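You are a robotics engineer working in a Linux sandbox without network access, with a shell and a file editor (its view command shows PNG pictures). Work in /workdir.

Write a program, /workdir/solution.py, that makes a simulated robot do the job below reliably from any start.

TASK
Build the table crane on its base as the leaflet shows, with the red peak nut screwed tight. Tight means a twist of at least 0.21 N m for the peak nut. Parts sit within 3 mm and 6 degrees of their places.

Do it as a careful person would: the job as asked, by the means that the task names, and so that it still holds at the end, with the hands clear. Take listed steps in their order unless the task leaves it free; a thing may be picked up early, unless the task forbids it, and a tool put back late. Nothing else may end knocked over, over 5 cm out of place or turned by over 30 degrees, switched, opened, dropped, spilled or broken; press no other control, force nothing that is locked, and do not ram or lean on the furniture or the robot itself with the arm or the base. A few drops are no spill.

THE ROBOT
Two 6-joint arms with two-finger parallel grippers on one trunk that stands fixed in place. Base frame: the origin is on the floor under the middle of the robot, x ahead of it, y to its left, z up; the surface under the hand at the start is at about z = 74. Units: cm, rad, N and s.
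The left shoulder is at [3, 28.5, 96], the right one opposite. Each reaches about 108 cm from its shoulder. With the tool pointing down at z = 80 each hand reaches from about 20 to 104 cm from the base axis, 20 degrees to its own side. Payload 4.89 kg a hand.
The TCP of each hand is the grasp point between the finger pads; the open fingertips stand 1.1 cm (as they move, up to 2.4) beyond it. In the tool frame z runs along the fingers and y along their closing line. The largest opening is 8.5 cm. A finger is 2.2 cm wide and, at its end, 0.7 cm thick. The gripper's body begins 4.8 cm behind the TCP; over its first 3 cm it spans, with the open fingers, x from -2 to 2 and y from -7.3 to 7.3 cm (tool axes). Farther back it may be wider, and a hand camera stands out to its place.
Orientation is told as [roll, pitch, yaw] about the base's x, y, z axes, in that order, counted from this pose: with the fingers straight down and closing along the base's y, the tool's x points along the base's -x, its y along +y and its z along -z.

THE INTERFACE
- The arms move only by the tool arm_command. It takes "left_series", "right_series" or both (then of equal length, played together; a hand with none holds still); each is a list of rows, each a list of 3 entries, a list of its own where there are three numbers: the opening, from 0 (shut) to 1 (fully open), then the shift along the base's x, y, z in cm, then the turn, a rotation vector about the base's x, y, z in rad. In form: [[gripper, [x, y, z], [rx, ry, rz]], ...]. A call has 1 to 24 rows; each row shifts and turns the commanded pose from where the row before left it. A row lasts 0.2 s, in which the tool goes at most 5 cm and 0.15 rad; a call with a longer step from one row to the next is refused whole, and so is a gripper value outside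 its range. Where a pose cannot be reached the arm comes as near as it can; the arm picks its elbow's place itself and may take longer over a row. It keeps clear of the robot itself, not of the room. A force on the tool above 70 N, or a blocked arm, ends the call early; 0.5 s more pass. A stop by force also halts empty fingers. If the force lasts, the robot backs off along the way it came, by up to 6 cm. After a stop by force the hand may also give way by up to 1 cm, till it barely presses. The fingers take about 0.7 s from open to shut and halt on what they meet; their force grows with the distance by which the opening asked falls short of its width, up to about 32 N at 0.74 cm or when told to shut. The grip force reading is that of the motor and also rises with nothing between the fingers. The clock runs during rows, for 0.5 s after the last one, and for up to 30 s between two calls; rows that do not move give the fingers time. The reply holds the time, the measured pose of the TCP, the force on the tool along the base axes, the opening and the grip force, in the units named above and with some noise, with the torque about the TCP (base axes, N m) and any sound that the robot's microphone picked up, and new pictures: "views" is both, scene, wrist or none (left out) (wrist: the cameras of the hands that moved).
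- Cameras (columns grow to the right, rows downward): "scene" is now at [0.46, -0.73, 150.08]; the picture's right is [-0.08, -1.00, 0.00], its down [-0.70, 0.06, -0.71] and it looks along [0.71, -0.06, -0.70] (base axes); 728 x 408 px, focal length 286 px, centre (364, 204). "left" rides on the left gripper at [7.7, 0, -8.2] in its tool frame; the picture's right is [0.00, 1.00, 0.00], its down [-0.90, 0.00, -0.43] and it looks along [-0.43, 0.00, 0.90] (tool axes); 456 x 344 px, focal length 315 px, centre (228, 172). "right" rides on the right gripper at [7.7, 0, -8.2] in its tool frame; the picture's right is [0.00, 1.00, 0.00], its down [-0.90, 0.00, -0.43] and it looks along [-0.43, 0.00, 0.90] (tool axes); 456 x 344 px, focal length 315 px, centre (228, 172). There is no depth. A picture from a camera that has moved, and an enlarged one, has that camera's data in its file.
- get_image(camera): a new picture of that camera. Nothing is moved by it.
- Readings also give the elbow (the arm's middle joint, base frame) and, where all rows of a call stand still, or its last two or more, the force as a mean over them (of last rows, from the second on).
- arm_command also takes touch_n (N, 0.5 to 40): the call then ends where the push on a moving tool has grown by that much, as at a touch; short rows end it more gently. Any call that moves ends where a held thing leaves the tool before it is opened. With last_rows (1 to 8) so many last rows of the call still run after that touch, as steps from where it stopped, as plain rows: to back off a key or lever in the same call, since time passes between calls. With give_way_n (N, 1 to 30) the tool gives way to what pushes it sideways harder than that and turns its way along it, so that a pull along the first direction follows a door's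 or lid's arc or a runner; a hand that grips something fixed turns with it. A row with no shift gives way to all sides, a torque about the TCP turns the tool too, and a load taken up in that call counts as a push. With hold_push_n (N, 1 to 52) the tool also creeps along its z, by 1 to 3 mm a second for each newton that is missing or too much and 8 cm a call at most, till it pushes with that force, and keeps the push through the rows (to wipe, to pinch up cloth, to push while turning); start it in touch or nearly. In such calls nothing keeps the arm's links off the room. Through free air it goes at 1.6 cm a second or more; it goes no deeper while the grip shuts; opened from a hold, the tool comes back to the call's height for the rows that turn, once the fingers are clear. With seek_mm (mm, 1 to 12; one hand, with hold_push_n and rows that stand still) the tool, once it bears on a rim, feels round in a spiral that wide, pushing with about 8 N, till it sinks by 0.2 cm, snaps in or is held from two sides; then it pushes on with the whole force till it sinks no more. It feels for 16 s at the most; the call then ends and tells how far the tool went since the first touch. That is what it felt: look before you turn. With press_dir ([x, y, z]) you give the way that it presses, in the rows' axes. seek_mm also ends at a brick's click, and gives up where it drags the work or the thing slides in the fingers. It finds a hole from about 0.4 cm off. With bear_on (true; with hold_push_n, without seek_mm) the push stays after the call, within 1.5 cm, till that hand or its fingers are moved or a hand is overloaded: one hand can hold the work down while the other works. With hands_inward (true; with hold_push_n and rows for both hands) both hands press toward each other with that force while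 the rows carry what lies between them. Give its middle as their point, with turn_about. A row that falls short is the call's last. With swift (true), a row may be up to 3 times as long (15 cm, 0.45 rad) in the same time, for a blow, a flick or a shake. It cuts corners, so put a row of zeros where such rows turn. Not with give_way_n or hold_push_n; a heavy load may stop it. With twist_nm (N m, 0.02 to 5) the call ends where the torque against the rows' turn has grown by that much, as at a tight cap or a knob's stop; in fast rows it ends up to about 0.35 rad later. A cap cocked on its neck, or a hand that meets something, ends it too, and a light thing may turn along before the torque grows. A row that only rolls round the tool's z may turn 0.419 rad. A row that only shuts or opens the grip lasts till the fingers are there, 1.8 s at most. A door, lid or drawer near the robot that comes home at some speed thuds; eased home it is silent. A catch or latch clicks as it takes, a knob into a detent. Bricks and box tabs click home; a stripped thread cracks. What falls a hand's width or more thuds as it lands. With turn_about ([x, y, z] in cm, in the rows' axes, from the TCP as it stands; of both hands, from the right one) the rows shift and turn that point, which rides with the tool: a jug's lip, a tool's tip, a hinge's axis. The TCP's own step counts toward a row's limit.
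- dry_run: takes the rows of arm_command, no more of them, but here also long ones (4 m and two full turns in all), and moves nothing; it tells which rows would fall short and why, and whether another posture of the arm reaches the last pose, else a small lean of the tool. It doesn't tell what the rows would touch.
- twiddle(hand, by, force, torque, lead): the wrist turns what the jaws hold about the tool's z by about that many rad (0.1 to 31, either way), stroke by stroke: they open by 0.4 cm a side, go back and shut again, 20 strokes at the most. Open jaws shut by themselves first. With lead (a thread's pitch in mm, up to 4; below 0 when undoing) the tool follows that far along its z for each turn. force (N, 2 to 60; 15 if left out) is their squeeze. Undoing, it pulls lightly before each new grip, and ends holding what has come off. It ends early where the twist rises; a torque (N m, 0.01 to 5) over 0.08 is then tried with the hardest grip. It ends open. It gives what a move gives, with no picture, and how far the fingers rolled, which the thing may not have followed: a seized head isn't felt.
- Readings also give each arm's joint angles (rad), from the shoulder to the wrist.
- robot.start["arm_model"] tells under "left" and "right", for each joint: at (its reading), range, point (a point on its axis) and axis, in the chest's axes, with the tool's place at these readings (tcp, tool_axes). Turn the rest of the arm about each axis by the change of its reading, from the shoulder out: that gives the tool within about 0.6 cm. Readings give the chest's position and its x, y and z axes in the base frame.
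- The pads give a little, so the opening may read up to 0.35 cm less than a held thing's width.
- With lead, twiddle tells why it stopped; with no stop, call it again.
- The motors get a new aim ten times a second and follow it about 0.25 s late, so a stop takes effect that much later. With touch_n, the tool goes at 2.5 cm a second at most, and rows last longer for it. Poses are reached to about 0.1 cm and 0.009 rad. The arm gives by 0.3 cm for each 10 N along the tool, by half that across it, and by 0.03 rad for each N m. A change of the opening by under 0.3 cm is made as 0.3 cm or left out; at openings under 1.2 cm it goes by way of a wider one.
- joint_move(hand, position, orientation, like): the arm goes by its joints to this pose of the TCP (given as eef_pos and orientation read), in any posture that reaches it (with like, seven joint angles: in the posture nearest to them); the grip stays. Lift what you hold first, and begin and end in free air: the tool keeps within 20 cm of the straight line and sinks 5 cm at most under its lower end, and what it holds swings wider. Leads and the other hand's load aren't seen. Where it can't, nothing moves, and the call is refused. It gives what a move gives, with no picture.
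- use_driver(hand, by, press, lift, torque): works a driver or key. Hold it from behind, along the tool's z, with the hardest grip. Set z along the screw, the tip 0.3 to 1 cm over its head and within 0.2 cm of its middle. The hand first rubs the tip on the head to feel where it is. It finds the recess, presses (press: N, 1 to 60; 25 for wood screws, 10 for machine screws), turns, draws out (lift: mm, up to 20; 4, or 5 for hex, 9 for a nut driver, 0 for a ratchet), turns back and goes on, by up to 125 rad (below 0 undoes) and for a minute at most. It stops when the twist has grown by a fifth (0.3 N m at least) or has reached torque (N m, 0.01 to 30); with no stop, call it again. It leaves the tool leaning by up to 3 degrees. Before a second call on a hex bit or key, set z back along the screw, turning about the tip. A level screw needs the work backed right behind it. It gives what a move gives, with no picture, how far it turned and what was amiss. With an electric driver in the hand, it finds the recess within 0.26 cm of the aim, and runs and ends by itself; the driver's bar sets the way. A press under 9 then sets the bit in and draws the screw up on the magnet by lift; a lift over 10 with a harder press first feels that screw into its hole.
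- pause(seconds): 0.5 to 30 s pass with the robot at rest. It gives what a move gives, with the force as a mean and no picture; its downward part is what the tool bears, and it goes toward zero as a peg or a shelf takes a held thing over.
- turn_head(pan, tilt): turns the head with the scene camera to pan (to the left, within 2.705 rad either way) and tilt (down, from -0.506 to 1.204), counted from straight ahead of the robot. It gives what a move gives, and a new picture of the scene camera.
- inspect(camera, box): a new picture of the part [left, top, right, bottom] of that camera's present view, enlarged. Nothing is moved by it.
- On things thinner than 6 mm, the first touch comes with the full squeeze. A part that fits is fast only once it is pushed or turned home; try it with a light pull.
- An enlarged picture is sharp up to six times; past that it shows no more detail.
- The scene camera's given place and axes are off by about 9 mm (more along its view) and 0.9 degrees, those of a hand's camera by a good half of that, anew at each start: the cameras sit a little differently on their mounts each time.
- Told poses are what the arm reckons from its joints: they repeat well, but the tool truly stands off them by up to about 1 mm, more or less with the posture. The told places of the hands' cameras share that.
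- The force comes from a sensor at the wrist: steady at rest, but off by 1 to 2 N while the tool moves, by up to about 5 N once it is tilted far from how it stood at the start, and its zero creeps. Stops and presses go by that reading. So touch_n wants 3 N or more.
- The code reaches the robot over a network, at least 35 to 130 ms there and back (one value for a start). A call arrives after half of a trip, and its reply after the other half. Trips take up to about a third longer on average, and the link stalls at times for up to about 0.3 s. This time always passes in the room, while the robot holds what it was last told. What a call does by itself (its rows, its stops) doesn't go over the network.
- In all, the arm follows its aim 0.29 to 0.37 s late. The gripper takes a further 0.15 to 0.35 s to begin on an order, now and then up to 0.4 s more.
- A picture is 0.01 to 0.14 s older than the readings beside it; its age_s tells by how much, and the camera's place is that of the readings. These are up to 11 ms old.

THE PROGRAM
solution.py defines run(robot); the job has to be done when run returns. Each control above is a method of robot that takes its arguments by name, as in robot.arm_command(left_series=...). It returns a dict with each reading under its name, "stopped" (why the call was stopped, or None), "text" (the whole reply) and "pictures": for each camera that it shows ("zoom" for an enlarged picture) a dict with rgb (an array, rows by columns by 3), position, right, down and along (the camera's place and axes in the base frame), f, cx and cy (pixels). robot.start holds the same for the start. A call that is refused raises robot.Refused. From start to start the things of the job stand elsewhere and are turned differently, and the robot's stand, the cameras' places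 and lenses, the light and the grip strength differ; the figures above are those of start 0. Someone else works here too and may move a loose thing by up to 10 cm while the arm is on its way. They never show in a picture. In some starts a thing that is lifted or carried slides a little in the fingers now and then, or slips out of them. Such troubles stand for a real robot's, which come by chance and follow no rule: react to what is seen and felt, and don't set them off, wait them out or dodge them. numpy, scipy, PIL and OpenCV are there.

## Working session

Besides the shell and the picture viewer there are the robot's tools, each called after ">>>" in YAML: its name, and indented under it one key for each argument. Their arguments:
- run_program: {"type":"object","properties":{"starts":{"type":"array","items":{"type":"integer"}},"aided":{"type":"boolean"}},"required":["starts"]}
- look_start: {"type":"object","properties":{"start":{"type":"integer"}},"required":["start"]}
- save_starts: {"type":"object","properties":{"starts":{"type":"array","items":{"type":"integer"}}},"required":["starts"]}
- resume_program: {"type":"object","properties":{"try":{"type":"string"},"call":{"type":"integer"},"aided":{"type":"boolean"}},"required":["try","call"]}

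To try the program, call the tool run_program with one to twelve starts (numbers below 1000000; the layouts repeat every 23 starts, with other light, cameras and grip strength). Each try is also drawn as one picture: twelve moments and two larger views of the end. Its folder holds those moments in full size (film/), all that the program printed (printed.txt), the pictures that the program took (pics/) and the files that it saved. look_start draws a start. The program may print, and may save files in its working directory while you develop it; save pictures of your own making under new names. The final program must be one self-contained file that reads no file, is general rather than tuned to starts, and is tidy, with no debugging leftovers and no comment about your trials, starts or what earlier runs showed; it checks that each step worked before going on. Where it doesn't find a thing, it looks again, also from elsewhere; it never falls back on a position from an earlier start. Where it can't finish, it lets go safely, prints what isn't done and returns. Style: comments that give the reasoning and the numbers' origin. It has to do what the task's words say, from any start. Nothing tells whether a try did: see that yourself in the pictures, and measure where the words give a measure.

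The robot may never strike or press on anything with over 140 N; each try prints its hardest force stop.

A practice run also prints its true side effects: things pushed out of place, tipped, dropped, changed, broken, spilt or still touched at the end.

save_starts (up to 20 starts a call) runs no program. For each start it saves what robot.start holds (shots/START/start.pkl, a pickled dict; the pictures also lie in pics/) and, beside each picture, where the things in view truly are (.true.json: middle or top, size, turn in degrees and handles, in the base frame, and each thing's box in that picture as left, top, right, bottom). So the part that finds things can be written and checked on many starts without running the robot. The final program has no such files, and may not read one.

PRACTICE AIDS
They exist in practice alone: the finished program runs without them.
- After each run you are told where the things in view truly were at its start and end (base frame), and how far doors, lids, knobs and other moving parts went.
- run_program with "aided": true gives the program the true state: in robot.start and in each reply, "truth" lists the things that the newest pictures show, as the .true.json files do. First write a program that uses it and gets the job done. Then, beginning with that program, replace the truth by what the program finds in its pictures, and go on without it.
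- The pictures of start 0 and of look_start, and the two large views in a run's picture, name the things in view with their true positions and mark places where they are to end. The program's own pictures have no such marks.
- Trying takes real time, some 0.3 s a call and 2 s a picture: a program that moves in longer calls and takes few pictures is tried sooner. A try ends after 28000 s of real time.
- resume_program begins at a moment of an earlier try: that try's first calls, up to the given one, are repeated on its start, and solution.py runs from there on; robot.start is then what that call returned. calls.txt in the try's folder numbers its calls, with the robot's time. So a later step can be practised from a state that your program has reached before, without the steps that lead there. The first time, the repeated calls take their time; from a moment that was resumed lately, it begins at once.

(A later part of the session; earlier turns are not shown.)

```bash
cd /workdir && cat src/b_kit.py src/c_body.py
```

```text
# ------------------------------------------------------------------ the kit

def outline(a, b, r, z):
    """Corners of a rectangle with half sides a, b and corner radius r, at height z."""
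    if r >= max(a, b):
        t = (np.arange(24) + .5) * math.pi / 12
        xy = r * np.c_[np.cos(t), np.sin(t)]
    else:
        xy = []
        for k, (sx, sy) in enumerate([(1, 1), (-1, 1), (-1, -1), (1, -1)]):
            t = (k + np.linspace(0, 1, 4 if r else 1)) * math.pi / 2
            xy.append(np.c_[sx * (a - r) + r * np.cos(t), sy * (b - r) + r * np.sin(t)])
        xy = np.vstack(xy)
    return np.c_[xy, np.full(len(xy), float(z))]


def block(z0, z1, a, b, r=0.):
    return [(z0, a, b, r), (z1, a, b, r)]


def lathe(*rings):
    return [(z, r, r, r) for z, r in rings]


def spread(half, step):
    """Evenly spread values from -half to half, at most step apart."""
    return np.linspace(-half, half, int(math.ceil(2 * half / step - 1e-6)) + 1)


def grid(*axes):
    return np.array(list(itertools.product(*axes)), float)


class Shape:
    """A kind of part: edges and colours for the cameras, solids and grips for the planner."""

    def __init__(self, name, turns, colour, step=.15):
        self.name, self.turns, self.colour, self.step = name, turns, colour, step
        # The motions that leave the part looking and fitting the same: so many turns about z.
        self.alike = spin(np.arange(turns) * 2 * math.pi / turns)
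        self.round = turns > 4
        self.edges, self.pieces, self.hulls, self.prisms = [], [], [], []
        self.balls, self.faces = [], []

    def line(self, a, b, n1, n2, inner, weight=1.):
        """Sample points of an edge between two faces with the normals n1 and n2.  inner: how well it shows off the outline."""
        size = length(b - a)
        n = max(1, round(size / self.step))
        for t in (np.arange(n) + .5) / n:
            self.edges.append(np.r_[a + t * (b - a), (b - a) / size, n1, n2, inner, weight * size / n])

    def body(self, profile, at=(0, 0), colour=None, drawn=1., opaque=True):
        """A convex piece; profile lists (z, half x, half y, corner radius) from below.  drawn: how much its edges count."""
        rings = [outline(a, b, r, z) + [*at, 0] for z, a, b, r in profile]
        sides = [unit(np.cross(np.roll(lo, -1, 0) - lo, hi - lo)) for lo, hi in zip(rings, rings[1:])]
        m = len(rings[0])
        if drawn:
            normals = [np.tile(-UP, (m, 1))] + sides + [np.tile(UP, (m, 1))]
            # A crease shows only by the light, and the less the flatter it is.
            for k, i in itertools.product(range(len(rings)), range(m)):
                n1, n2 = normals[k][i], normals[k + 1][i]
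                self.line(rings[k][i], rings[k][(i + 1) % m], n1, n2, .6 * (1 - n1 @ n2), drawn)
                if k:
                    self.line(rings[k - 1][i], rings[k][i], sides[k - 1][i - 1], sides[k - 1][i], .6 * (m == 4), drawn)
        z0, z1 = profile[0][0], profile[-1][0]
        _, a, b, r = max(profile, key=lambda ring: ring[1])
        half, middle = np.array([a, b, (z1 - z0) / 2]), np.array([*at, (z0 + z1) / 2])
        self.prisms.append(np.r_[middle, half, r])
        # Balls that fill the piece stand for it while it is carried.
        size = np.clip(half.min(), .1, .7)
        for p in grid(*[spread(max(h - size, 0), 1.) for h in half]):
            if prism_distance(p, half, r) < -.6 * size:
                self.balls.append(np.r_[middle + p, size + .1])
        corners = np.vstack(rings)
        self.pieces.append((corners, colour or self.colour))
        if opaque:
            self.hulls.append((np.unique(ConvexHull(corners).equations.round(5), axis=0), corners, colour or self.colour))
        return self

    def mark(self, ring, normal):
        """The edge of a hole or a mark in a flat face."""
        for p, q in zip(ring, np.roll(ring, -1, 0)):
            self.line(p, q, normal, normal, 1)
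        return self

    def rim(self, z, a, b, r, at=(0, 0), normal=UP):
        return self.mark(outline(a, b, r, z) + [*at, 0], normal)

    def face(self, axis, middle, half, cost=0.):
        """A block (middle, half sizes) that the pads may take across the given axis."""
        self.faces.append((axis, np.array(middle, float), np.array(half, float), cost))
        return self

    def likest(self, T, other):
        """Of the poses that are alike to T, the one that is turned most like another."""
        poses = T @ self.alike
        return poses[(poses[:, :3, :3] * other[:3, :3]).sum((1, 2)).argmax()]

    def finish(self, weight_at, *downs, reversible=False):
        """downs: for each way in which the part can lie, its direction that then points down; the usual one first."""
        self.edges, self.prisms, self.balls = np.reshape(self.edges, (-1, 14)), np.array(self.prisms), np.array(self.balls)
        corners = np.vstack([corners for corners, _ in self.pieces])
        self.corners = corners[ConvexHull(corners).vertices]
        self.middle = np.array(weight_at, float)
        self.radius = np.linalg.norm(self.corners - self.middle, axis=1).max()
        if reversible:
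            self.alike = np.concatenate([self.alike, turned_about(self.alike, self.middle, turn([math.pi, 0, 0]))])
        # Quarter and half turns that leave about the same outline, so that a rough search can't tell them apart.
        low, high, self.lookalikes = corners.min(0), corners.max(0), [np.eye(4)]
        for R in Rotation.create_group('O').as_matrix():
            T = turned_about(np.eye(4), (low + high) / 2, R)
            new = all(apart(self.likest(T, other), other)[1] > .1 for other in self.lookalikes)
            if new and np.allclose(np.abs(R) @ (high - low), high - low, rtol=.2):
                self.lookalikes.append(T)
        self.grips = list_grips(self)
        self.rests = np.array([self.lowered(down) for down in unit(downs)])
        self.downs = -(self.rests[:, None] @ self.alike)[..., 2, :3]
        return self

    def lowered(self, down):
        """The pose in which the part touches the plane z = 0, with this direction of it pointing down."""
        return pose((self.corners @ down).max() * UP, swing(down, -UP))

    def skin(self):
        """Points on the part's surface, about 0.25 cm apart."""
        points = []
        for *middle, a, b, c, r in self.prisms:
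            cloud = grid(spread(a, .25), spread(b, .25), spread(c, .25))
            points.append(middle + cloud[np.abs(prism_distance(cloud, [a, b, c], r) + .08) < .13])
        return np.vstack(points)


def prism_distance(p, half, r):
    """Signed distance of points from an upright block with corner radius r, centred on 0."""
    q = np.abs(p) - half
    qx, qy, qz = q[..., 0] + r, q[..., 1] + r, q[..., 2]
    side = np.hypot(np.maximum(qx, 0), np.maximum(qy, 0)) + np.minimum(np.maximum(qx, qy), 0) - r
    return np.hypot(np.maximum(side, 0), np.maximum(qz, 0)) + np.minimum(np.maximum(side, qz), 0)


def make_kit():
    """The kit's parts, as measured in close-ups.  Each origin lies where the part bears on the one below."""
    x, y = np.eye(3)[:2]

    def spigot(z):
        return block(z, z + 1, 1.5, 1.5, .2) + [(z + 1.2, 1.3, 1.3, .1)]

    base = Shape('base', 1, 'dark', .25).body(block(0, 1, 8, 6.5, .6))
    base.body(block(1, 1.6, 2.2, 2.2, .2), colour='orange').body(spigot(1.6), colour='orange')
    for at in grid((-5.8, 5.8), (-2.8, 2.8)):
        base.body(lathe((1, .3), (3.65, .3), (3.8, .2)), at, 'any')
    base.body(block(1, 1.01, 3.2, .15), (0, -6.2), 'yellow')
    base.face(0, (0, 0, 2.2), (1.5, 1.3, .4)).face(1, (0, 0, 2.2), (1.3, 1.5, .4)).finish((0, 0, .6), -UP)

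    slab = Shape('slab', 2, 'stone').body(block(0, 1.6, 1.8, 4.5, .25))
    for at in ((0, -2.8), (0, 2.8)):
        slab.rim(0, .34, .34, .34, at, -UP).rim(1.6, .34, .34, .34, at)
    slab.face(0, (0, 0, .8), (1.8, 4.2, .8)).face(2, (0, 0, .8), (1.8, 4.2, .8), .5)
    slab.finish((0, 0, .8), -UP, x, y, reversible=True)

    mast = Shape('mast', 4, 'orange').body(block(0, 5.4, 2.2, 2.2, .2)).body(spigot(5.4)).rim(0, 1.55, 1.55, .2, normal=-UP)
    mast.face(0, (0, 0, 3.9), (2.2, 2, 1.5)).finish((0, 0, 3), -UP, x, UP)

    deck = Shape('deck', 1, 'black').body(block(0, 1.3, 2.2, 2.2, .2)).body(lathe((1.3, 2.68), (1.7, 2.68)))
    deck.body(block(1.8, 2.3, 2.2, 3.8, .1), (0, -1.6))
    deck.body(lathe((2.3, .4), (5.35, .4), (5.5, .3)), colour='any')
    deck.body(lathe((2.3, .3), (3.7, .3), (3.8, .2)), (-1.4, 0), 'any')
    deck.body(block(2.3, 3.15, .7, .7, .15) + [(3.3, .55, .55, .1)], (0, -3.9))
    deck.face(0, (0, 0, 1.5), (2.68, .6, .2))
    deck.finish((0, -.5, 1.6), -UP, (.94, 0, -.33), (-.94, 0, -.33), (0, .94, -.33),
                (.86, 0, .51), (-.86, 0, .51), (0, .85, .53), (0, -.47, .88))

    jib = Shape('jib', 1, 'orange', .2).body(block(0, 2.2, 2.2, 1.5))
    jib.body(block(0, .4, 4.8, 1.8), (-7, 0)).body(block(.4, 1.2, 4, 1.8), (-7.8, 0))
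    jib.body(block(0, 2.2, .2, 1.3), (15.9, 0)).body(block(0, 1, 1.5, 1.4), (17.5, 0))
    # The three chords are six-sided rods, which square bars match only roughly.
    for side, z in ((-1.1, .15), (1.1, .15), (0, 2.05)):
        jib.body(block(z - .15, z + .15, 6.75, .155), (8.95, side), drawn=.3)
    jib.body(block(0, 1.5, 6.75, .9), (8.95, 0), 'any', drawn=0, opaque=False)
    jib.rim(1.2, 1.55, 1.35, 0, (-5.7, 0)).rim(1.2, .65, 1.45, 0, (-8.95, 0)).rim(1.2, .65, 1.45, 0, (-10.75, 0))
    for at, top, r in ((0, 2.2, .45), (-1.4, 2.2, .34), (17.5, 1, .8)):
        jib.rim(top, r, r, r, (at, 0)).rim(0, r, r, r, (at, 0), -UP)
    jib.face(1, (0, 0, 1.1), (2.2, 1.5, 1.1)).finish((2, 0, .8), -UP, y, -y, UP)

    nut = Shape('nut', 24, 'red', .1).body(lathe((0, .87), (.5, .87))).body(lathe((.5, 1.39), (1.6, 1.39)))
    nut.body(block(1.6, 3.6, .7, .7, .2), drawn=0, opaque=False)
    nut.body(lathe((3.6, 1), (3.8, 1), (4.4, .2))).rim(0, .45, .45, .45, normal=-UP)
    nut.face(1, (0, 0, 1.05), (.3, 1.39, .55)).finish((0, 0, 1.7), (.98, 0, .18), -UP)

    hook = Shape('hook', 24, 'yellow', .1).body(lathe((0, 1.2), (1.5, 1.2), (1.6, 1.1)))
    hook.body(lathe((-.9, .55), (-.7, .75), (0, .75))).body(lathe((-2.6, .11), (-.9, .11)), colour='any')
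    hook.body(lathe((-3.8, .35), (-3.6, .55), (-2.8, .55), (-2.6, .35)))
    hook.body(lathe((-5, .33), (-3.8, .5)), colour='any', drawn=0, opaque=False)
    hook.face(1, (0, 0, .95), (.3, 1.2, .53)).finish((0, 0, .1), (.98, 0, -.17), UP)

    winch = Shape('winch', 2, 'blue', .1).body([(0, 1.4, 1.2, .1)] + block(.1, 1.2, 1.5, 1.3, .2))
    for side in (-1.15, 1.15):
        winch.body(block(1.2, 2.9, 1.1, .15) + [(3, 1.02, .07, 0)], (0, side))
    winch.body(block(1.3, 2.8, .7, 1), colour='any', drawn=0)
    winch.face(1, (0, 0, 2.1), (1.1, 1.3, .9)).face(0, (0, 0, .65), (1.5, 1.1, .55), .3)
    winch.finish((0, 0, 1.3), -UP, y, (.97, 0, .23), UP)

    cab = Shape('cab', 2, 'white', .1).body(block(0, 2.89, 1.5, 1.4, .25) + [(3, 1.39, 1.29, .14)])
    cab.rim(0, .75, .75, .15, normal=-UP)
    for side in (1, -1):
        cab.mark(outline(1.03, .56, 0, 1.5 * side)[:, [2, 0, 1]] + 2.01 * UP, side * x)
        cab.mark(outline(1.13, .56, 0, 1.4 * side)[:, [0, 2, 1]] + 2.01 * UP, side * y)
    cab.face(0, (0, 0, 1.9), (1.5, 1.15, 1)).face(1, (0, 0, 1.9), (1.25, 1.4, 1)).finish((0, 0, 1.5), -UP, x, y, UP)

    weight = Shape('counterweight', 2, 'stone', .1)
    weight.body([(0, .52, 1.32, .05)] + block(.08, 2.92, .6, 1.4, .1) + [(3, .52, 1.32, .05)])
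    weight.face(1, (0, 0, 2), (.5, 1.4, .9)).face(0, (0, 0, 2), (.6, 1.3, .9), .2)
    weight.finish((0, 0, 1.5), -UP, x, y, reversible=True)

    # The hook's stand is screwed to the table.
    stand = Shape('stand', 4, 'dark').body(block(0, 5.3, 2, 2, .4)).rim(5.3, .85, .85, .85).finish((0, 0, 2.65), -UP)
    # An A3 sheet, with a margin at its sides; it leans back by 16 degrees or a little more.
    leaflet = Shape('leaflet', 1, 'any').body(block(-1, 30, 1.5, 22.5), (1.5, 0), drawn=0).finish((1.5, 0, 15), -UP)
    return {s.name: s for s in (leaflet, base, mast, jib, deck, stand, slab, cab, winch, nut, hook, weight)}


# --------------------------------------------------------- the robot's body

FULL_GAP = 8.53    # the gap that the fingers read when told to open fully
SLACK = .5         # room between each pad and the part as the fingers go round it
# Fingers straight down, closing along the base's y: the zero of the told orientations.
FINGERS_DOWN = np.diag([-1., 1., -1.])
CAMERA = np.array([7.7, 0, -8.2])    # in the tool frame


def fingertip(gap):
    """How far the tips stand beyond the TCP.  Each finger swings on a link of 5.7 cm."""
    return math.sqrt(5.7 ** 2 - (gap / 2 - .6) ** 2) - 3.28


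def chain(a, b, radius, xs=(0,)):
    """Balls along a link from a to b, given as (y, z) in the tool frame."""
    steps = np.linspace(0, 1, int(math.dist(a, b) / (1.3 * radius)) + 2)
    return [(x, *(np.array(a) * (1 - t) + np.array(b) * t), radius) for t in steps for x in xs]


def pad_balls(gap):
    """Balls (x, y, z, radius) that fill both pads: 2.2 wide, 3.75 long, 0.7 thick at the end and 1 behind it."""
    y, tip = gap / 2, fingertip(gap)
    one = np.array(chain((y + .37, tip - .33), (y + .37, tip - .6), .37, (-.77, -.26, .26, .77))
                   + chain((y + .52, tip - 1.1), (y + .55, tip - 3.5), .52, (-.62, 0, .62)))
    return np.vstack([one, one * [1, -1, 1, 1]])


def gripper_balls(gap):
    """Balls that fill the rest of the gripper, measured in side views of it."""
    y, tip = gap / 2, fingertip(gap)
    knuckle, corner = (y + .65, tip - 4.3), (y + 2.4, tip - 4.8)
    elbow = (5.4 + .11 * gap, -6.1 - .28 * gap)
    one = np.array(chain(knuckle, (1.3, -7.6), .65, (-1.3, 0, 1.3)) + chain(knuckle, corner, .7, (-.7, .7))
                   + chain(corner, elbow, .8, (-1, 0, 1)) + chain(elbow, (3, -8.3), .9))
    palm = [(x, y, -5.9, 1.15) for x in (-.9, .9) for y in (-1.5, 0, 1.5)] + [(0, -2, -8, 2.2), (0, 2, -8, 2.2)]
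    barrel = [(2.3 * math.cos(t), 2.3 * math.sin(t), -11, 1.6) for t in np.arange(8) * math.pi / 4]
    barrel += [(0, 0, z, 4.2) for z in (-14, -17, -20)]
    cameras = [(8.3, 0, -9.5, 2.1), (5.5, 0, -11.3, 1.2)] + [(-4.3, y, z, 1.4) for y in (-.8, .8) for z in (-9, -11)]
    return np.vstack([one, one * [1, -1, 1, 1], palm, barrel, cameras])


class Grip:
    """A way to hold a part: the tool's pose in the part's frame."""

    def __init__(self, tool, width, cost):
        self.tool, self.width, self.cost = tool, width, cost
        self.pitch = math.acos(np.clip(-tool[2, 2], -1, 1))
        self.open = width + 2 * SLACK


def list_grips(shape):
    """Grips on each pair of faces, from all sides and at several depths."""
    grips = []
    for axis, middle, half, cost in shape.faces:
        width, tip = 2 * half[axis], fingertip(2 * half[axis])
        spots = middle + grid(*[[0] if k == axis else spread(half[k] - .05, .12) for k in range(3)])
        # A good grip has 3.5 cm^2 of the face under the pads, or all of a smaller one.
        size = 4 * np.prod(half) / half[axis]
        enough = min(3.5 / size, 1)
        balls = np.vstack([pad_balls(width + 2 * SLACK), gripper_balls(width)])
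        start = -UP if axis < 2 else np.array([1., 0, 0])
        # A half turn of the part stands in for a half turn of the hand.
        signs = (1,) if shape.turns > 1 and axis < 2 else (1, -1)
        for sign, angle in itertools.product(signs, np.arange(-170, 181, 10) * DEG):
            y = sign * np.eye(3)[axis]
            z = turn(angle * y) @ start
            R = np.c_[np.cross(y, z), y, z]
            # The small round parts need the pads off centre, to keep their corners off the table when tilted.
            # So does a counterweight, as centred pads would pass within 0.1 cm of the other one.
            slides = (0, -.35, .35) if shape.round and 25 * DEG < abs(angle) < 65 * DEG else (0,)
            slides = (-.4, .4) if shape.name == 'counterweight' and axis == 1 else slides
            for depth, slide in itertools.product((1.3, .9, .55, .25, 0, -.3), slides):
                tool = pose(middle + R @ [slide, 0, depth - tip], R)
                local = apply(inverse(tool), spots)
                under = (np.abs(local[:, 0]) < 1.1) & (local[:, 2] < tip) & (local[:, 2] > tip - 3.75)
                share = min(under.mean() / enough, 1)
                if share < (.7 if size < 1.3 else .37):
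                    continue
                points = apply(tool, balls[:, :3])
                if min((prism_distance(points - p[:3], p[3:6], p[6]) - balls[:, 3]).min() for p in shape.prisms) > .25:
                    # Seen along its axis, a round part doesn't show how it leans in the fingers.
                    blind = shape.round and abs(unit(apply(tool, [CAMERA])[0] - middle)[2]) > .9
                    grips.append(Grip(tool, width, cost + 1 - share + .05 * abs(depth - .9) + .1 * abs(slide) + .6 * blind))
    return grips


class Arm:
    """The arm's links, from the robot's own model.  The elbow stays up and the wrist points outward."""

    def __init__(self, start, side):
        model, chest = start['arm_model'][side], np.array(start['chest position'])
        root, shoulder, _, elbow, wrist1, wrist2, wrist3 = np.array(model['point']) + chest
        across = np.array(model['axis'][1])
        self.root = root
        self.offsets = [(p - root) @ across for p in (shoulder, elbow, wrist2)]
        self.upper = length(np.cross(elbow - shoulder, across))
        self.fore = length(np.cross(wrist1 - elbow, across))
        z = np.array(model['tool_axes'][2])
        self.wrist = length(np.cross(wrist3 - wrist2, z))
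        self.hand = (np.array(model['tcp']) + chest - wrist2) @ z
        self.roll_limit = model['range'][6][1] - .08

    def frame(self, p, z):
        """For tools at p pointing along z: the wrist's centre, the arm plane's normal, the wrist link's direction."""
        centre = p - self.hand * z
        d = centre - self.root
        far = np.maximum(np.hypot(d[:, 0], d[:, 1]), 20)
        heading = np.arctan2(d[:, 1], d[:, 0]) - np.arcsin(self.offsets[2] / far)
        across = np.c_[-np.sin(heading), np.cos(heading), 0 * heading]
        return centre, across, unit(np.cross(z, across))

    def rolls(self, T):
        """The last joint's angle: zero with the camera on the robot's side."""
        link = self.frame(T[:, :3, 3], T[:, :3, 2])[2]
        return np.arctan2((link * T[:, :3, 1]).sum(1), -(link * T[:, :3, 0]).sum(1))

    def tools(self, p, z, roll):
        link = self.frame(p, z)[2]
        side = np.cross(link, z)
        c, s = np.cos(roll)[:, None], np.sin(roll)[:, None]
        return pose(p, np.stack([s * side - c * link, c * side + s * link, z], 2))

    def spare(self, T):
        """How much farther the arm could stretch; negative also where the wrist can't take the pose."""
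        centre, across, link = self.frame(T[:, :3, 3], T[:, :3, 2])
        span = np.linalg.norm(centre - self.wrist * link - self.offsets[2] * across - self.root, axis=1)
        # Within 30 degrees of the plane's normal the wrist swings wildly for small turns of the tool.
        wrist_ok = (np.abs((T[:, :3, 2] * across).sum(1)) < .87) & (np.abs(self.rolls(T)) < self.roll_limit)
        return np.where(wrist_ok & (span > 25), self.upper + self.fore - span, -1.)

    def balls(self, T):
        """Centres (poses x balls x 3) and radii of balls that cover the arm from the elbow to the wrist."""
        centre, across, link = self.frame(T[:, :3, 3], T[:, :3, 2])
        second = centre - self.wrist * link
        first = second + (self.offsets[1] - self.offsets[2]) * across
        shoulder = self.root + self.offsets[1] * across
        span = np.linalg.norm(first - shoulder, axis=1, keepdims=True)
        out = (first - shoulder) / span
        along = np.minimum((span ** 2 + self.upper ** 2 - self.fore ** 2) / (2 * span), self.upper)
        elbow = shoulder + along * out + np.sqrt(self.upper ** 2 - along ** 2) * np.cross(out, across)
        inward = unit(second - first)
        centres = [centre, centre - 2.5 * T[:, :3, 2], centre - 5 * link, second, second - 2.5 * link,
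                   first - 2.5 * inward, first + 4 * inward, first + 8 * inward]
        centres += [first + t * (elbow - first) for t in np.linspace(0, 1, 10)]
        return np.stack(centres, 1), np.r_[np.full(8, 4.8), np.linspace(4.8, 5.5, 9), 7.5]
```

```bash
cd /workdir && cat src/d_world.py src/e_hand.py; cat dev/harness.py; cat dev/mocks.sh
```

```text
# ------------------------------------------------- the table and what is on it

class Step:
    """One part of the crane: its kind, the earlier part that takes it, and its place in that part's frame."""

    def __init__(self, name, on, at, depth, push):
        self.name, self.on, self.at = name, on, np.array(at, float)
        self.depth = depth    # how far it slides from the first possible touch to its seat
        self.push = push      # the force to seat it with; none beside the tower's axis, where 1 N would tip the tower


# The leaflet's order.  The base is part 0; its x runs along the jib, its FRONT stripe is at -y.
# Winch, cab and hook share one picture.  The hook comes last of them, as it needs the others' weight to balance it.
STEPS = [Step('slab', 0, (5.8, 0, 1), 2.8, 12), Step('slab', 0, (-5.8, 0, 1), 2.8, 12),
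         Step('slab', 0, (5.8, 0, 2.6), 1.2, 12), Step('slab', 0, (-5.8, 0, 2.6), 1.2, 12),
         Step('mast', 0, (0, 0, 1.6), 1.2, 12), Step('mast', 5, (0, 0, 5.4), 1.2, 10), Step('mast', 6, (0, 0, 5.4), 1.2, 10),
         Step('deck', 7, (0, 0, 5.4), 1.2, 10), Step('jib', 8, (0, 0, 2.3), 3.2, 8), Step('nut', 9, (0, 0, 2.2), 1, 3),
         Step('winch', 9, (-5.7, 0, .4), .8, 0), Step('cab', 8, (0, -3.9, 2.3), 1, 0), Step('hook', 9, (17.5, 0, 1), 5, 0),
         Step('counterweight', 9, (-8.95, 0, .4), .8, 0), Step('counterweight', 9, (-10.75, 0, .4), .8, 0)]
COUNTS = collections.Counter(['base', 'stand'] + [step.name for step in STEPS])
JIB, NUT = 9, 10    # their numbers in the crane
SEATED = .35        # under half of the shallowest fit's depth
THREAD = .75        # the nut meets its thread this far above its seat


def heading(T):
    return math.atan2(T[1, 0], T[0, 0])


def upright(T, z=None):
    """A pose without its lean; at another height, if one is given."""
    return shifted(spin(heading(T)), np.r_[T[:2, 3], T[2, 3] if z is None else z])


def seat(step, below):
    """A step's pose on the part below: upright, whatever that part's slight lean."""
    return shifted(spin(heading(below)), apply(below, step.at[None])[0])


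def last_turn(shape):
    """The number of the last step that could want a part of this kind."""
    return max(number for number, step in enumerate(STEPS, 1) if step.name == shape.name)


class Thing:
    """One part, where it is believed to be."""

    def __init__(self, shape, T, resting=True):
        self.shape, self.pose = shape, T
        self.resting = resting    # it lies flat on the table or in its place, as against leaning on something
        self.vague = False        # its pose is a guess, or a proper grip on it keeps failing

    @property
    def bottom(self):
        return apply(self.pose, self.shape.corners)[:, 2].min()

    @property
    def middle(self):
        return apply(self.pose, self.shape.middle[None])[0]

    @property
    def balls(self):
        return apply(self.pose, self.shape.balls[:, :3])[None], self.shape.balls[:, 3]


class World:
    def __init__(self, table):
        self.table = table
        self.kit = make_kit()
        self.things = []
        self.crane = []                  # the base and the parts built on it, in order
        self.steps = STEPS
        self.spots = np.zeros((0, 2))    # places on the table where a part may be set down

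    def begin(self, base):
        """Starts the crane.  Of the two counterweights, the one farther from the robot goes in first: the fingers then lean away from it."""
        self.crane = [base]
        self.steps = STEPS if base.pose[0, 0] > 0 else STEPS[:-2] + STEPS[:-3:-1]

    def all(self, name):
        return [t for t in self.things if t.shape.name == name]

    def loose(self, name=None):
        return [t for t in self.things if t.shape.grips and t not in self.crane and name in (None, t.shape.name)]

    def others(self, *things):
        return [t for t in self.things if t not in things]

    def foreseen(self, base=None):
        """The whole crane as it will stand; on the base where it is, or on one at another pose."""
        parts = list(self.crane) if base is None else [Thing(self.kit['base'], base)]
        for step in self.steps[len(parts) - 1:]:
            parts.append(Thing(self.kit[step.name], seat(step, parts[step.on].pose)))
        return parts

    @property
    def step(self):
        """The step that comes next; None once all are done."""
        return self.steps[len(self.crane) - 1] if 0 < len(self.crane) <= len(STEPS) else None

    @property
    def place(self):
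        return seat(self.step, self.crane[self.step.on].pose)

    def sits(self, shape, T):
        """Whether a part at T is the next step's and sits in its place."""
        T, place = shape.likest(T, self.place), self.place
        aside, height = length(T[:2, 3] - place[:2, 3]), T[2, 3] - place[2, 3]
        askew = lean(T) if shape.round else apart(T, place)[1]
        return shape.name == self.step.name and askew < 5 * DEG and aside < SEATED and -SEATED < height < SEATED + THREAD * (shape.name == 'nut')

    def adopt(self, thing):
        """Counts a part as built in, if it sits in the next step's place.  Gives whether it does."""
        if not self.sits(thing.shape, thing.pose):
            return False
        name, T = thing.shape.name, thing.shape.likest(thing.pose, self.place)
        # The jib hangs a little askew until the nut is tight; the other parts sit level.
        thing.pose = T if name == 'jib' else upright(T, None if name == 'nut' else self.place[2, 3])
        thing.resting = True
        self.crane.append(thing)
        return True

    def lay(self, shape, T):
        """A loose part at T.  If that is about one of its rests on the table, it is set right on the table."""
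        T = shape.likest(T, np.eye(4))
        # A round part's rests are listed for its x side.
        thing = Thing(shape, T @ spin(math.atan2(-T[2, 1], -T[2, 0])) if shape.round else T)
        down = min(shape.downs.reshape(-1, 3) @ thing.pose[:3, :3].T, key=lambda down: down[2])
        thing.resting = down[2] < -math.cos(5 * DEG) and abs(thing.bottom - self.table) < .35
        if thing.resting:
            thing.pose = turned_about(thing.pose, thing.middle, swing(down, -UP))
            thing.pose = shifted(thing.pose, (self.table - thing.bottom) * UP)
        return thing

    def awkward(self):
        """The loose parts that lean or lie on something, or are where the crane is to stand; the topmost first."""
        crane = self.foreseen()
        things = [t for t in self.loose() if t.vague or not t.resting or self.part_room(t, crane[:last_turn(t.shape) + 1]) < .3]
        return sorted(things, key=lambda t: -t.bottom - .5 * t.middle[2])

    def shift(self, thing, T):
        """Gives a thing a new pose, and takes along what is built on it."""
        change, thing.pose = T @ inverse(thing.pose), T
        for step, part in zip(self.steps, self.crane[1:]):
            if self.crane[step.on] is thing:
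                self.shift(part, change @ part.pose)

    def room(self, points, radii, things, floor=0.):
        """For each set of balls (sets x balls x 3), its least distance, up to 3 cm, from the things and from a floor over the table."""
        # The table's height is known best of all, so room above it counts double.
        room = np.minimum(2 * (points[..., 2] - radii - self.table - np.reshape(floor, (-1, 1))) - .15, 3)
        for thing in things:
            near = np.linalg.norm(points - thing.middle, axis=-1) < thing.shape.radius + radii + 3
            if near.any():
                prisms = thing.shape.prisms
                local = apply(inverse(thing.pose), points[near])[:, None] - prisms[:, :3]
                distance = prism_distance(local, prisms[:, 3:6], prisms[:, 6]).min(1)
                room[near] = np.minimum(room[near], distance - np.broadcast_to(radii, near.shape)[near])
        return room.min(-1)

    def part_room(self, thing, things):
        return self.room(*thing.balls, things, -9)[0]

    def hand_room(self, arm, tools, gap, things, load=None, floor=0.):
        """The least room round the arm and its load (balls in the tool frame) for each tool pose."""
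        if len(tools) > 200:
            return np.concatenate([self.hand_room(arm, tools[k:k + 200], gap, things, load, np.resize(floor, len(tools))[k:k + 200])
                                   for k in range(0, len(tools), 200)])
        # The farther from the pads, the less exact the model; the balls grow by that doubt.
        balls = [pad_balls(gap), gripper_balls(gap) + [0, 0, 0, .25]]
        balls = np.vstack(balls if load is None else balls + [load])
        centres, radii = arm.balls(tools)
        points = np.concatenate([apply(tools, balls[:, :3]), centres], 1)
        return self.room(points, np.r_[balls[:, 3], radii + .7], things, floor)

    def blocks_view(self, tools, things):
        """For each tool pose, whether something stands between the hand's camera and the pads."""
        sight_line = np.linspace(CAMERA, [2, 0, 0], 9)
        return self.room(apply(tools, sight_line), np.full(9, .3), things) < .5


def carried(shape, tool_in_part):
    """The balls of a held part, in the tool frame."""
    return np.c_[apply(inverse(tool_in_part), shape.balls[:, :3]), shape.balls[:, 3]]


# ------------------------------------------------------------------- a hand

ROW_CM, ROW_RAD = 4.6, .138    # a little under what a row may do
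EMPTY = .4                     # fingers that read less than this hold nothing


def line(A, B):
    """Poses from A to B, finely spaced, along a straight line and about one axis."""
    distance, angle = apart(A, B)
    t = np.linspace(0, 1, int(max(distance / .5, angle / .015)) + 2)[:, None]
    R = turn(t * turn_vector(B[:3, :3] @ A[:3, :3].T)) @ A[:3, :3]
    return pose(A[:3, 3] * (1 - t) + B[:3, 3] * t, R)


def row_poses(leg, slow=1.):
    """Picks the rows' ends from finely spaced poses.  The first and last row are short: the arm lags and would cut corners."""
    turns = np.linalg.norm(turn_vector(leg[1:, :3, :3] @ np.swapaxes(leg[:-1, :3, :3], 1, 2)), axis=1)
    shifts = np.linalg.norm(np.diff(leg[:, :3, 3], axis=0), axis=1)
    clock = np.r_[0, np.cumsum(np.maximum(shifts / ROW_CM, turns / ROW_RAD) * slow + 1e-9)]
    if clock[-1] < .35:
        return leg[-1:]
    shares = np.r_[.35, np.ones(max(0, math.ceil(clock[-1] - .7))), .35]
    poses = []
    for at in np.interp(np.cumsum(shares) / shares.sum() * clock[-1], clock, np.arange(len(leg))):
        i = min(int(at), len(leg) - 2)
        A, B, t = leg[i], leg[i + 1], at - i
        poses.append(pose(A[:3, 3] * (1 - t) + B[:3, 3] * t, turn(t * turn_vector(B[:3, :3] @ A[:3, :3].T)) @ A[:3, :3]))
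    return np.array(poses)


class Hand:
    def __init__(self, robot, side):
        self.robot, self.side = robot, side
        self.arm = Arm(robot.start, side)
        # Where it waits: beside its shoulder, high up, out of the other arm's way.
        self.rest = self.arm.tools(np.array([[42, 48 if side == 'left' else -48, 108.]]), -UP[None], np.zeros(1))[0]
        self.opening = 1.
        self.holds = None    # the part in the fingers
        self.grip = None     # the tool's pose in that part's frame
        self.width = 0.      # the part's width between the pads
        self.origin = None   # the tool pose at which the part was taken
        self.offset = np.zeros(3)    # from its told position to the true one
        self.read(robot.start)
        picture = robot.start['pictures'][side]
        # Pixel centres lie half a pixel off the told coordinates.
        self.lens = picture['f'], np.array([picture['cx'], picture['cy']]) - .5, np.array(picture['rgb'].shape[1::-1])
        axes = Rotation.from_matrix(np.array([picture[k] for k in ('right', 'down', 'along')]).T).as_matrix()
        self.mount = inverse(self.tool) @ pose(picture['position'], axes)
        self.white = np.full(3, 150, np.float32)    # what the table's green last made of white

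    def look(self):
        rgb = self.robot.get_image(camera=self.side)['pictures'][self.side]['rgb']
        return View(self, self.tool, self.gap).expose(rgb)

    def read(self, reply):
        R = Rotation.from_euler('xyz', reply[self.side + '_orientation']).as_matrix()
        self.tool = pose(reply[self.side + '_eef_pos'] + self.offset, R @ FINGERS_DOWN)
        self.gap = reply[self.side + '_finger_gap']
        self.force = np.array(reply[self.side + '_wrist_force'])
        if self.holds:
            self.holds.pose = self.tool @ inverse(self.grip)
        return reply

    def rows(self, rows, **options):
        """Runs rows of (shift, turn); tells why they were stopped, if they were."""
        series = [[self.opening, [float(x) for x in shift], [float(x) for x in angle]] for shift, angle in rows]
        reply = self.read(self.robot.arm_command(**{self.side + '_series': series}, **options))
        if self.holds and (self.gap < EMPTY or 'left the tool' in (reply['stopped'] or '')):
            thing, self.holds = self.holds, None
            raise Dropped(thing)
        return reply['stopped']

    def follow(self, legs, slow=1., **options):
        """Moves along the legs.  A row of rest at the end lets the arm settle on its aim."""
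        poses = np.concatenate([row_poses(leg, slow) for leg in legs] + [legs[-1][-1:]])
        before = np.concatenate([legs[0][:1], poses[:-1]])
        rows = list(zip(poses[:, :3, 3] - before[:, :3, 3],
                        turn_vector(poses[:, :3, :3] @ np.swapaxes(before[:, :3, :3], 1, 2))))
        for part in np.array_split(np.arange(len(rows)), math.ceil(len(rows) / 24)):
            stopped = self.rows([rows[i] for i in part], **options)
            if stopped:
                return stopped
        return None

    def straight(self, T, slow=1., **options):
        return self.follow([line(self.tool, T)], slow, **options)

    @property
    def load(self):
        return carried(self.holds.shape, self.grip) if self.holds else None

    def set_gap(self, gap):
        """Sets the fingers and waits for them.  A gap of 0 grips with full force."""
        self.opening = min(gap / FULL_GAP, 1.)
        self.rows([(np.zeros(3), np.zeros(3))])


"""Development only: runs the program with recording and notes in a file."""
import sys,time,traceback,pickle,resource; sys.path.insert(0,'/workdir/dev')
import numpy as np, crane as C, rec, snap
def fmt(a):
    if isinstance(a,(float,np.floating)): return '%.2f'%a
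    if isinstance(a,(tuple,list,np.ndarray)): return '['+' '.join(fmt(x) for x in a)+']'
    return str(a)[:48]
class Stop(BaseException): pass
def run(robot,hook=None,main=None,resume=None,limit=1400,until=None):
    """resume: (run, call).  until(builder): ends the try when true at the start of a piece of work."""
    r=rec.Rec(robot,resume and snap.start(resume[0]),resume[1] if resume else 0); log=open('notes.txt','w'); B=[]; t0=time.process_time(); w0=time.time(); sf=open('snaps.pkl','wb')
    t00=robot.start.get('t',0) or 0
    def note(*a): log.write('%3d %5.0f %4.0f '%(r.n,r.t,time.time()-w0)+' '.join(map(fmt,a))+'\n'); log.flush()
    C.note=note
    def pr(*a): log.write('%3d %5.0f %4.0f !! '%(r.n,r.t,time.time()-w0)+' '.join(map(str,a))+'\n'); log.flush(); print('%d %.0fs'%(r.n,r.t),*a)
    C.print=pr
    init,look,work=C.Builder.__init__,C.Hand.look,C.Builder.work
    def binit(s,rb):
        init(s,rb); B.append(s)
        if resume: snap.restore(s,snap.load(resume[0])[resume[1]])
        if hook: hook(s,r,note)
    def hlook(h):
        if r.t>t00+limit: raise Stop('dev time limit')
        w=B[0].world; r.tag=sys._getframe(1).f_code.co_name
        r.note('world',h.side,h.tool,h.gap,[(t.shape.name,t.pose,t is h.holds) for t in w.things],h.mount,w.table)
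        return look(h)
    def bwork(b):
        pickle.dump((r.n,snap.take(b)),sf); sf.flush()
        if until and until(b): raise Stop('until')
        return work(b)
    C.Builder.__init__=binit; C.Hand.look=hlook; C.Builder.work=bwork
    try: (main or C.run)(r)
    except Stop as e: print('STOP',e)
    except Exception: note('CRASH'); print(traceback.format_exc()[-1200:])
    finally: C.Builder.__init__=init; C.Hand.look=look; C.Builder.work=work
    print('calls',r.n,'t',r.t,'cpu %.0f real %.0f'%(time.process_time()-t0,time.time()-w0),'MB',resource.getrusage(resource.RUSAGE_SELF).ru_maxrss//1000)
#!/bin/bash
# mocks.sh DROP MOVE lay:seed ...
d=$1; m=$2; shift 2
printf '%s\n' "$@" | xargs -P 2 -I{} bash -c 'a={}; timeout 900 python /workdir/dev/mock.py ${a%:*} ${a#*:} '$d' '$m' > /tmp/mock_${a/:/_}.txt 2>&1'
for a in "$@"; do echo "== $a"; cat /tmp/mock_${a/:/_}.txt | cut -c1-150; done
```

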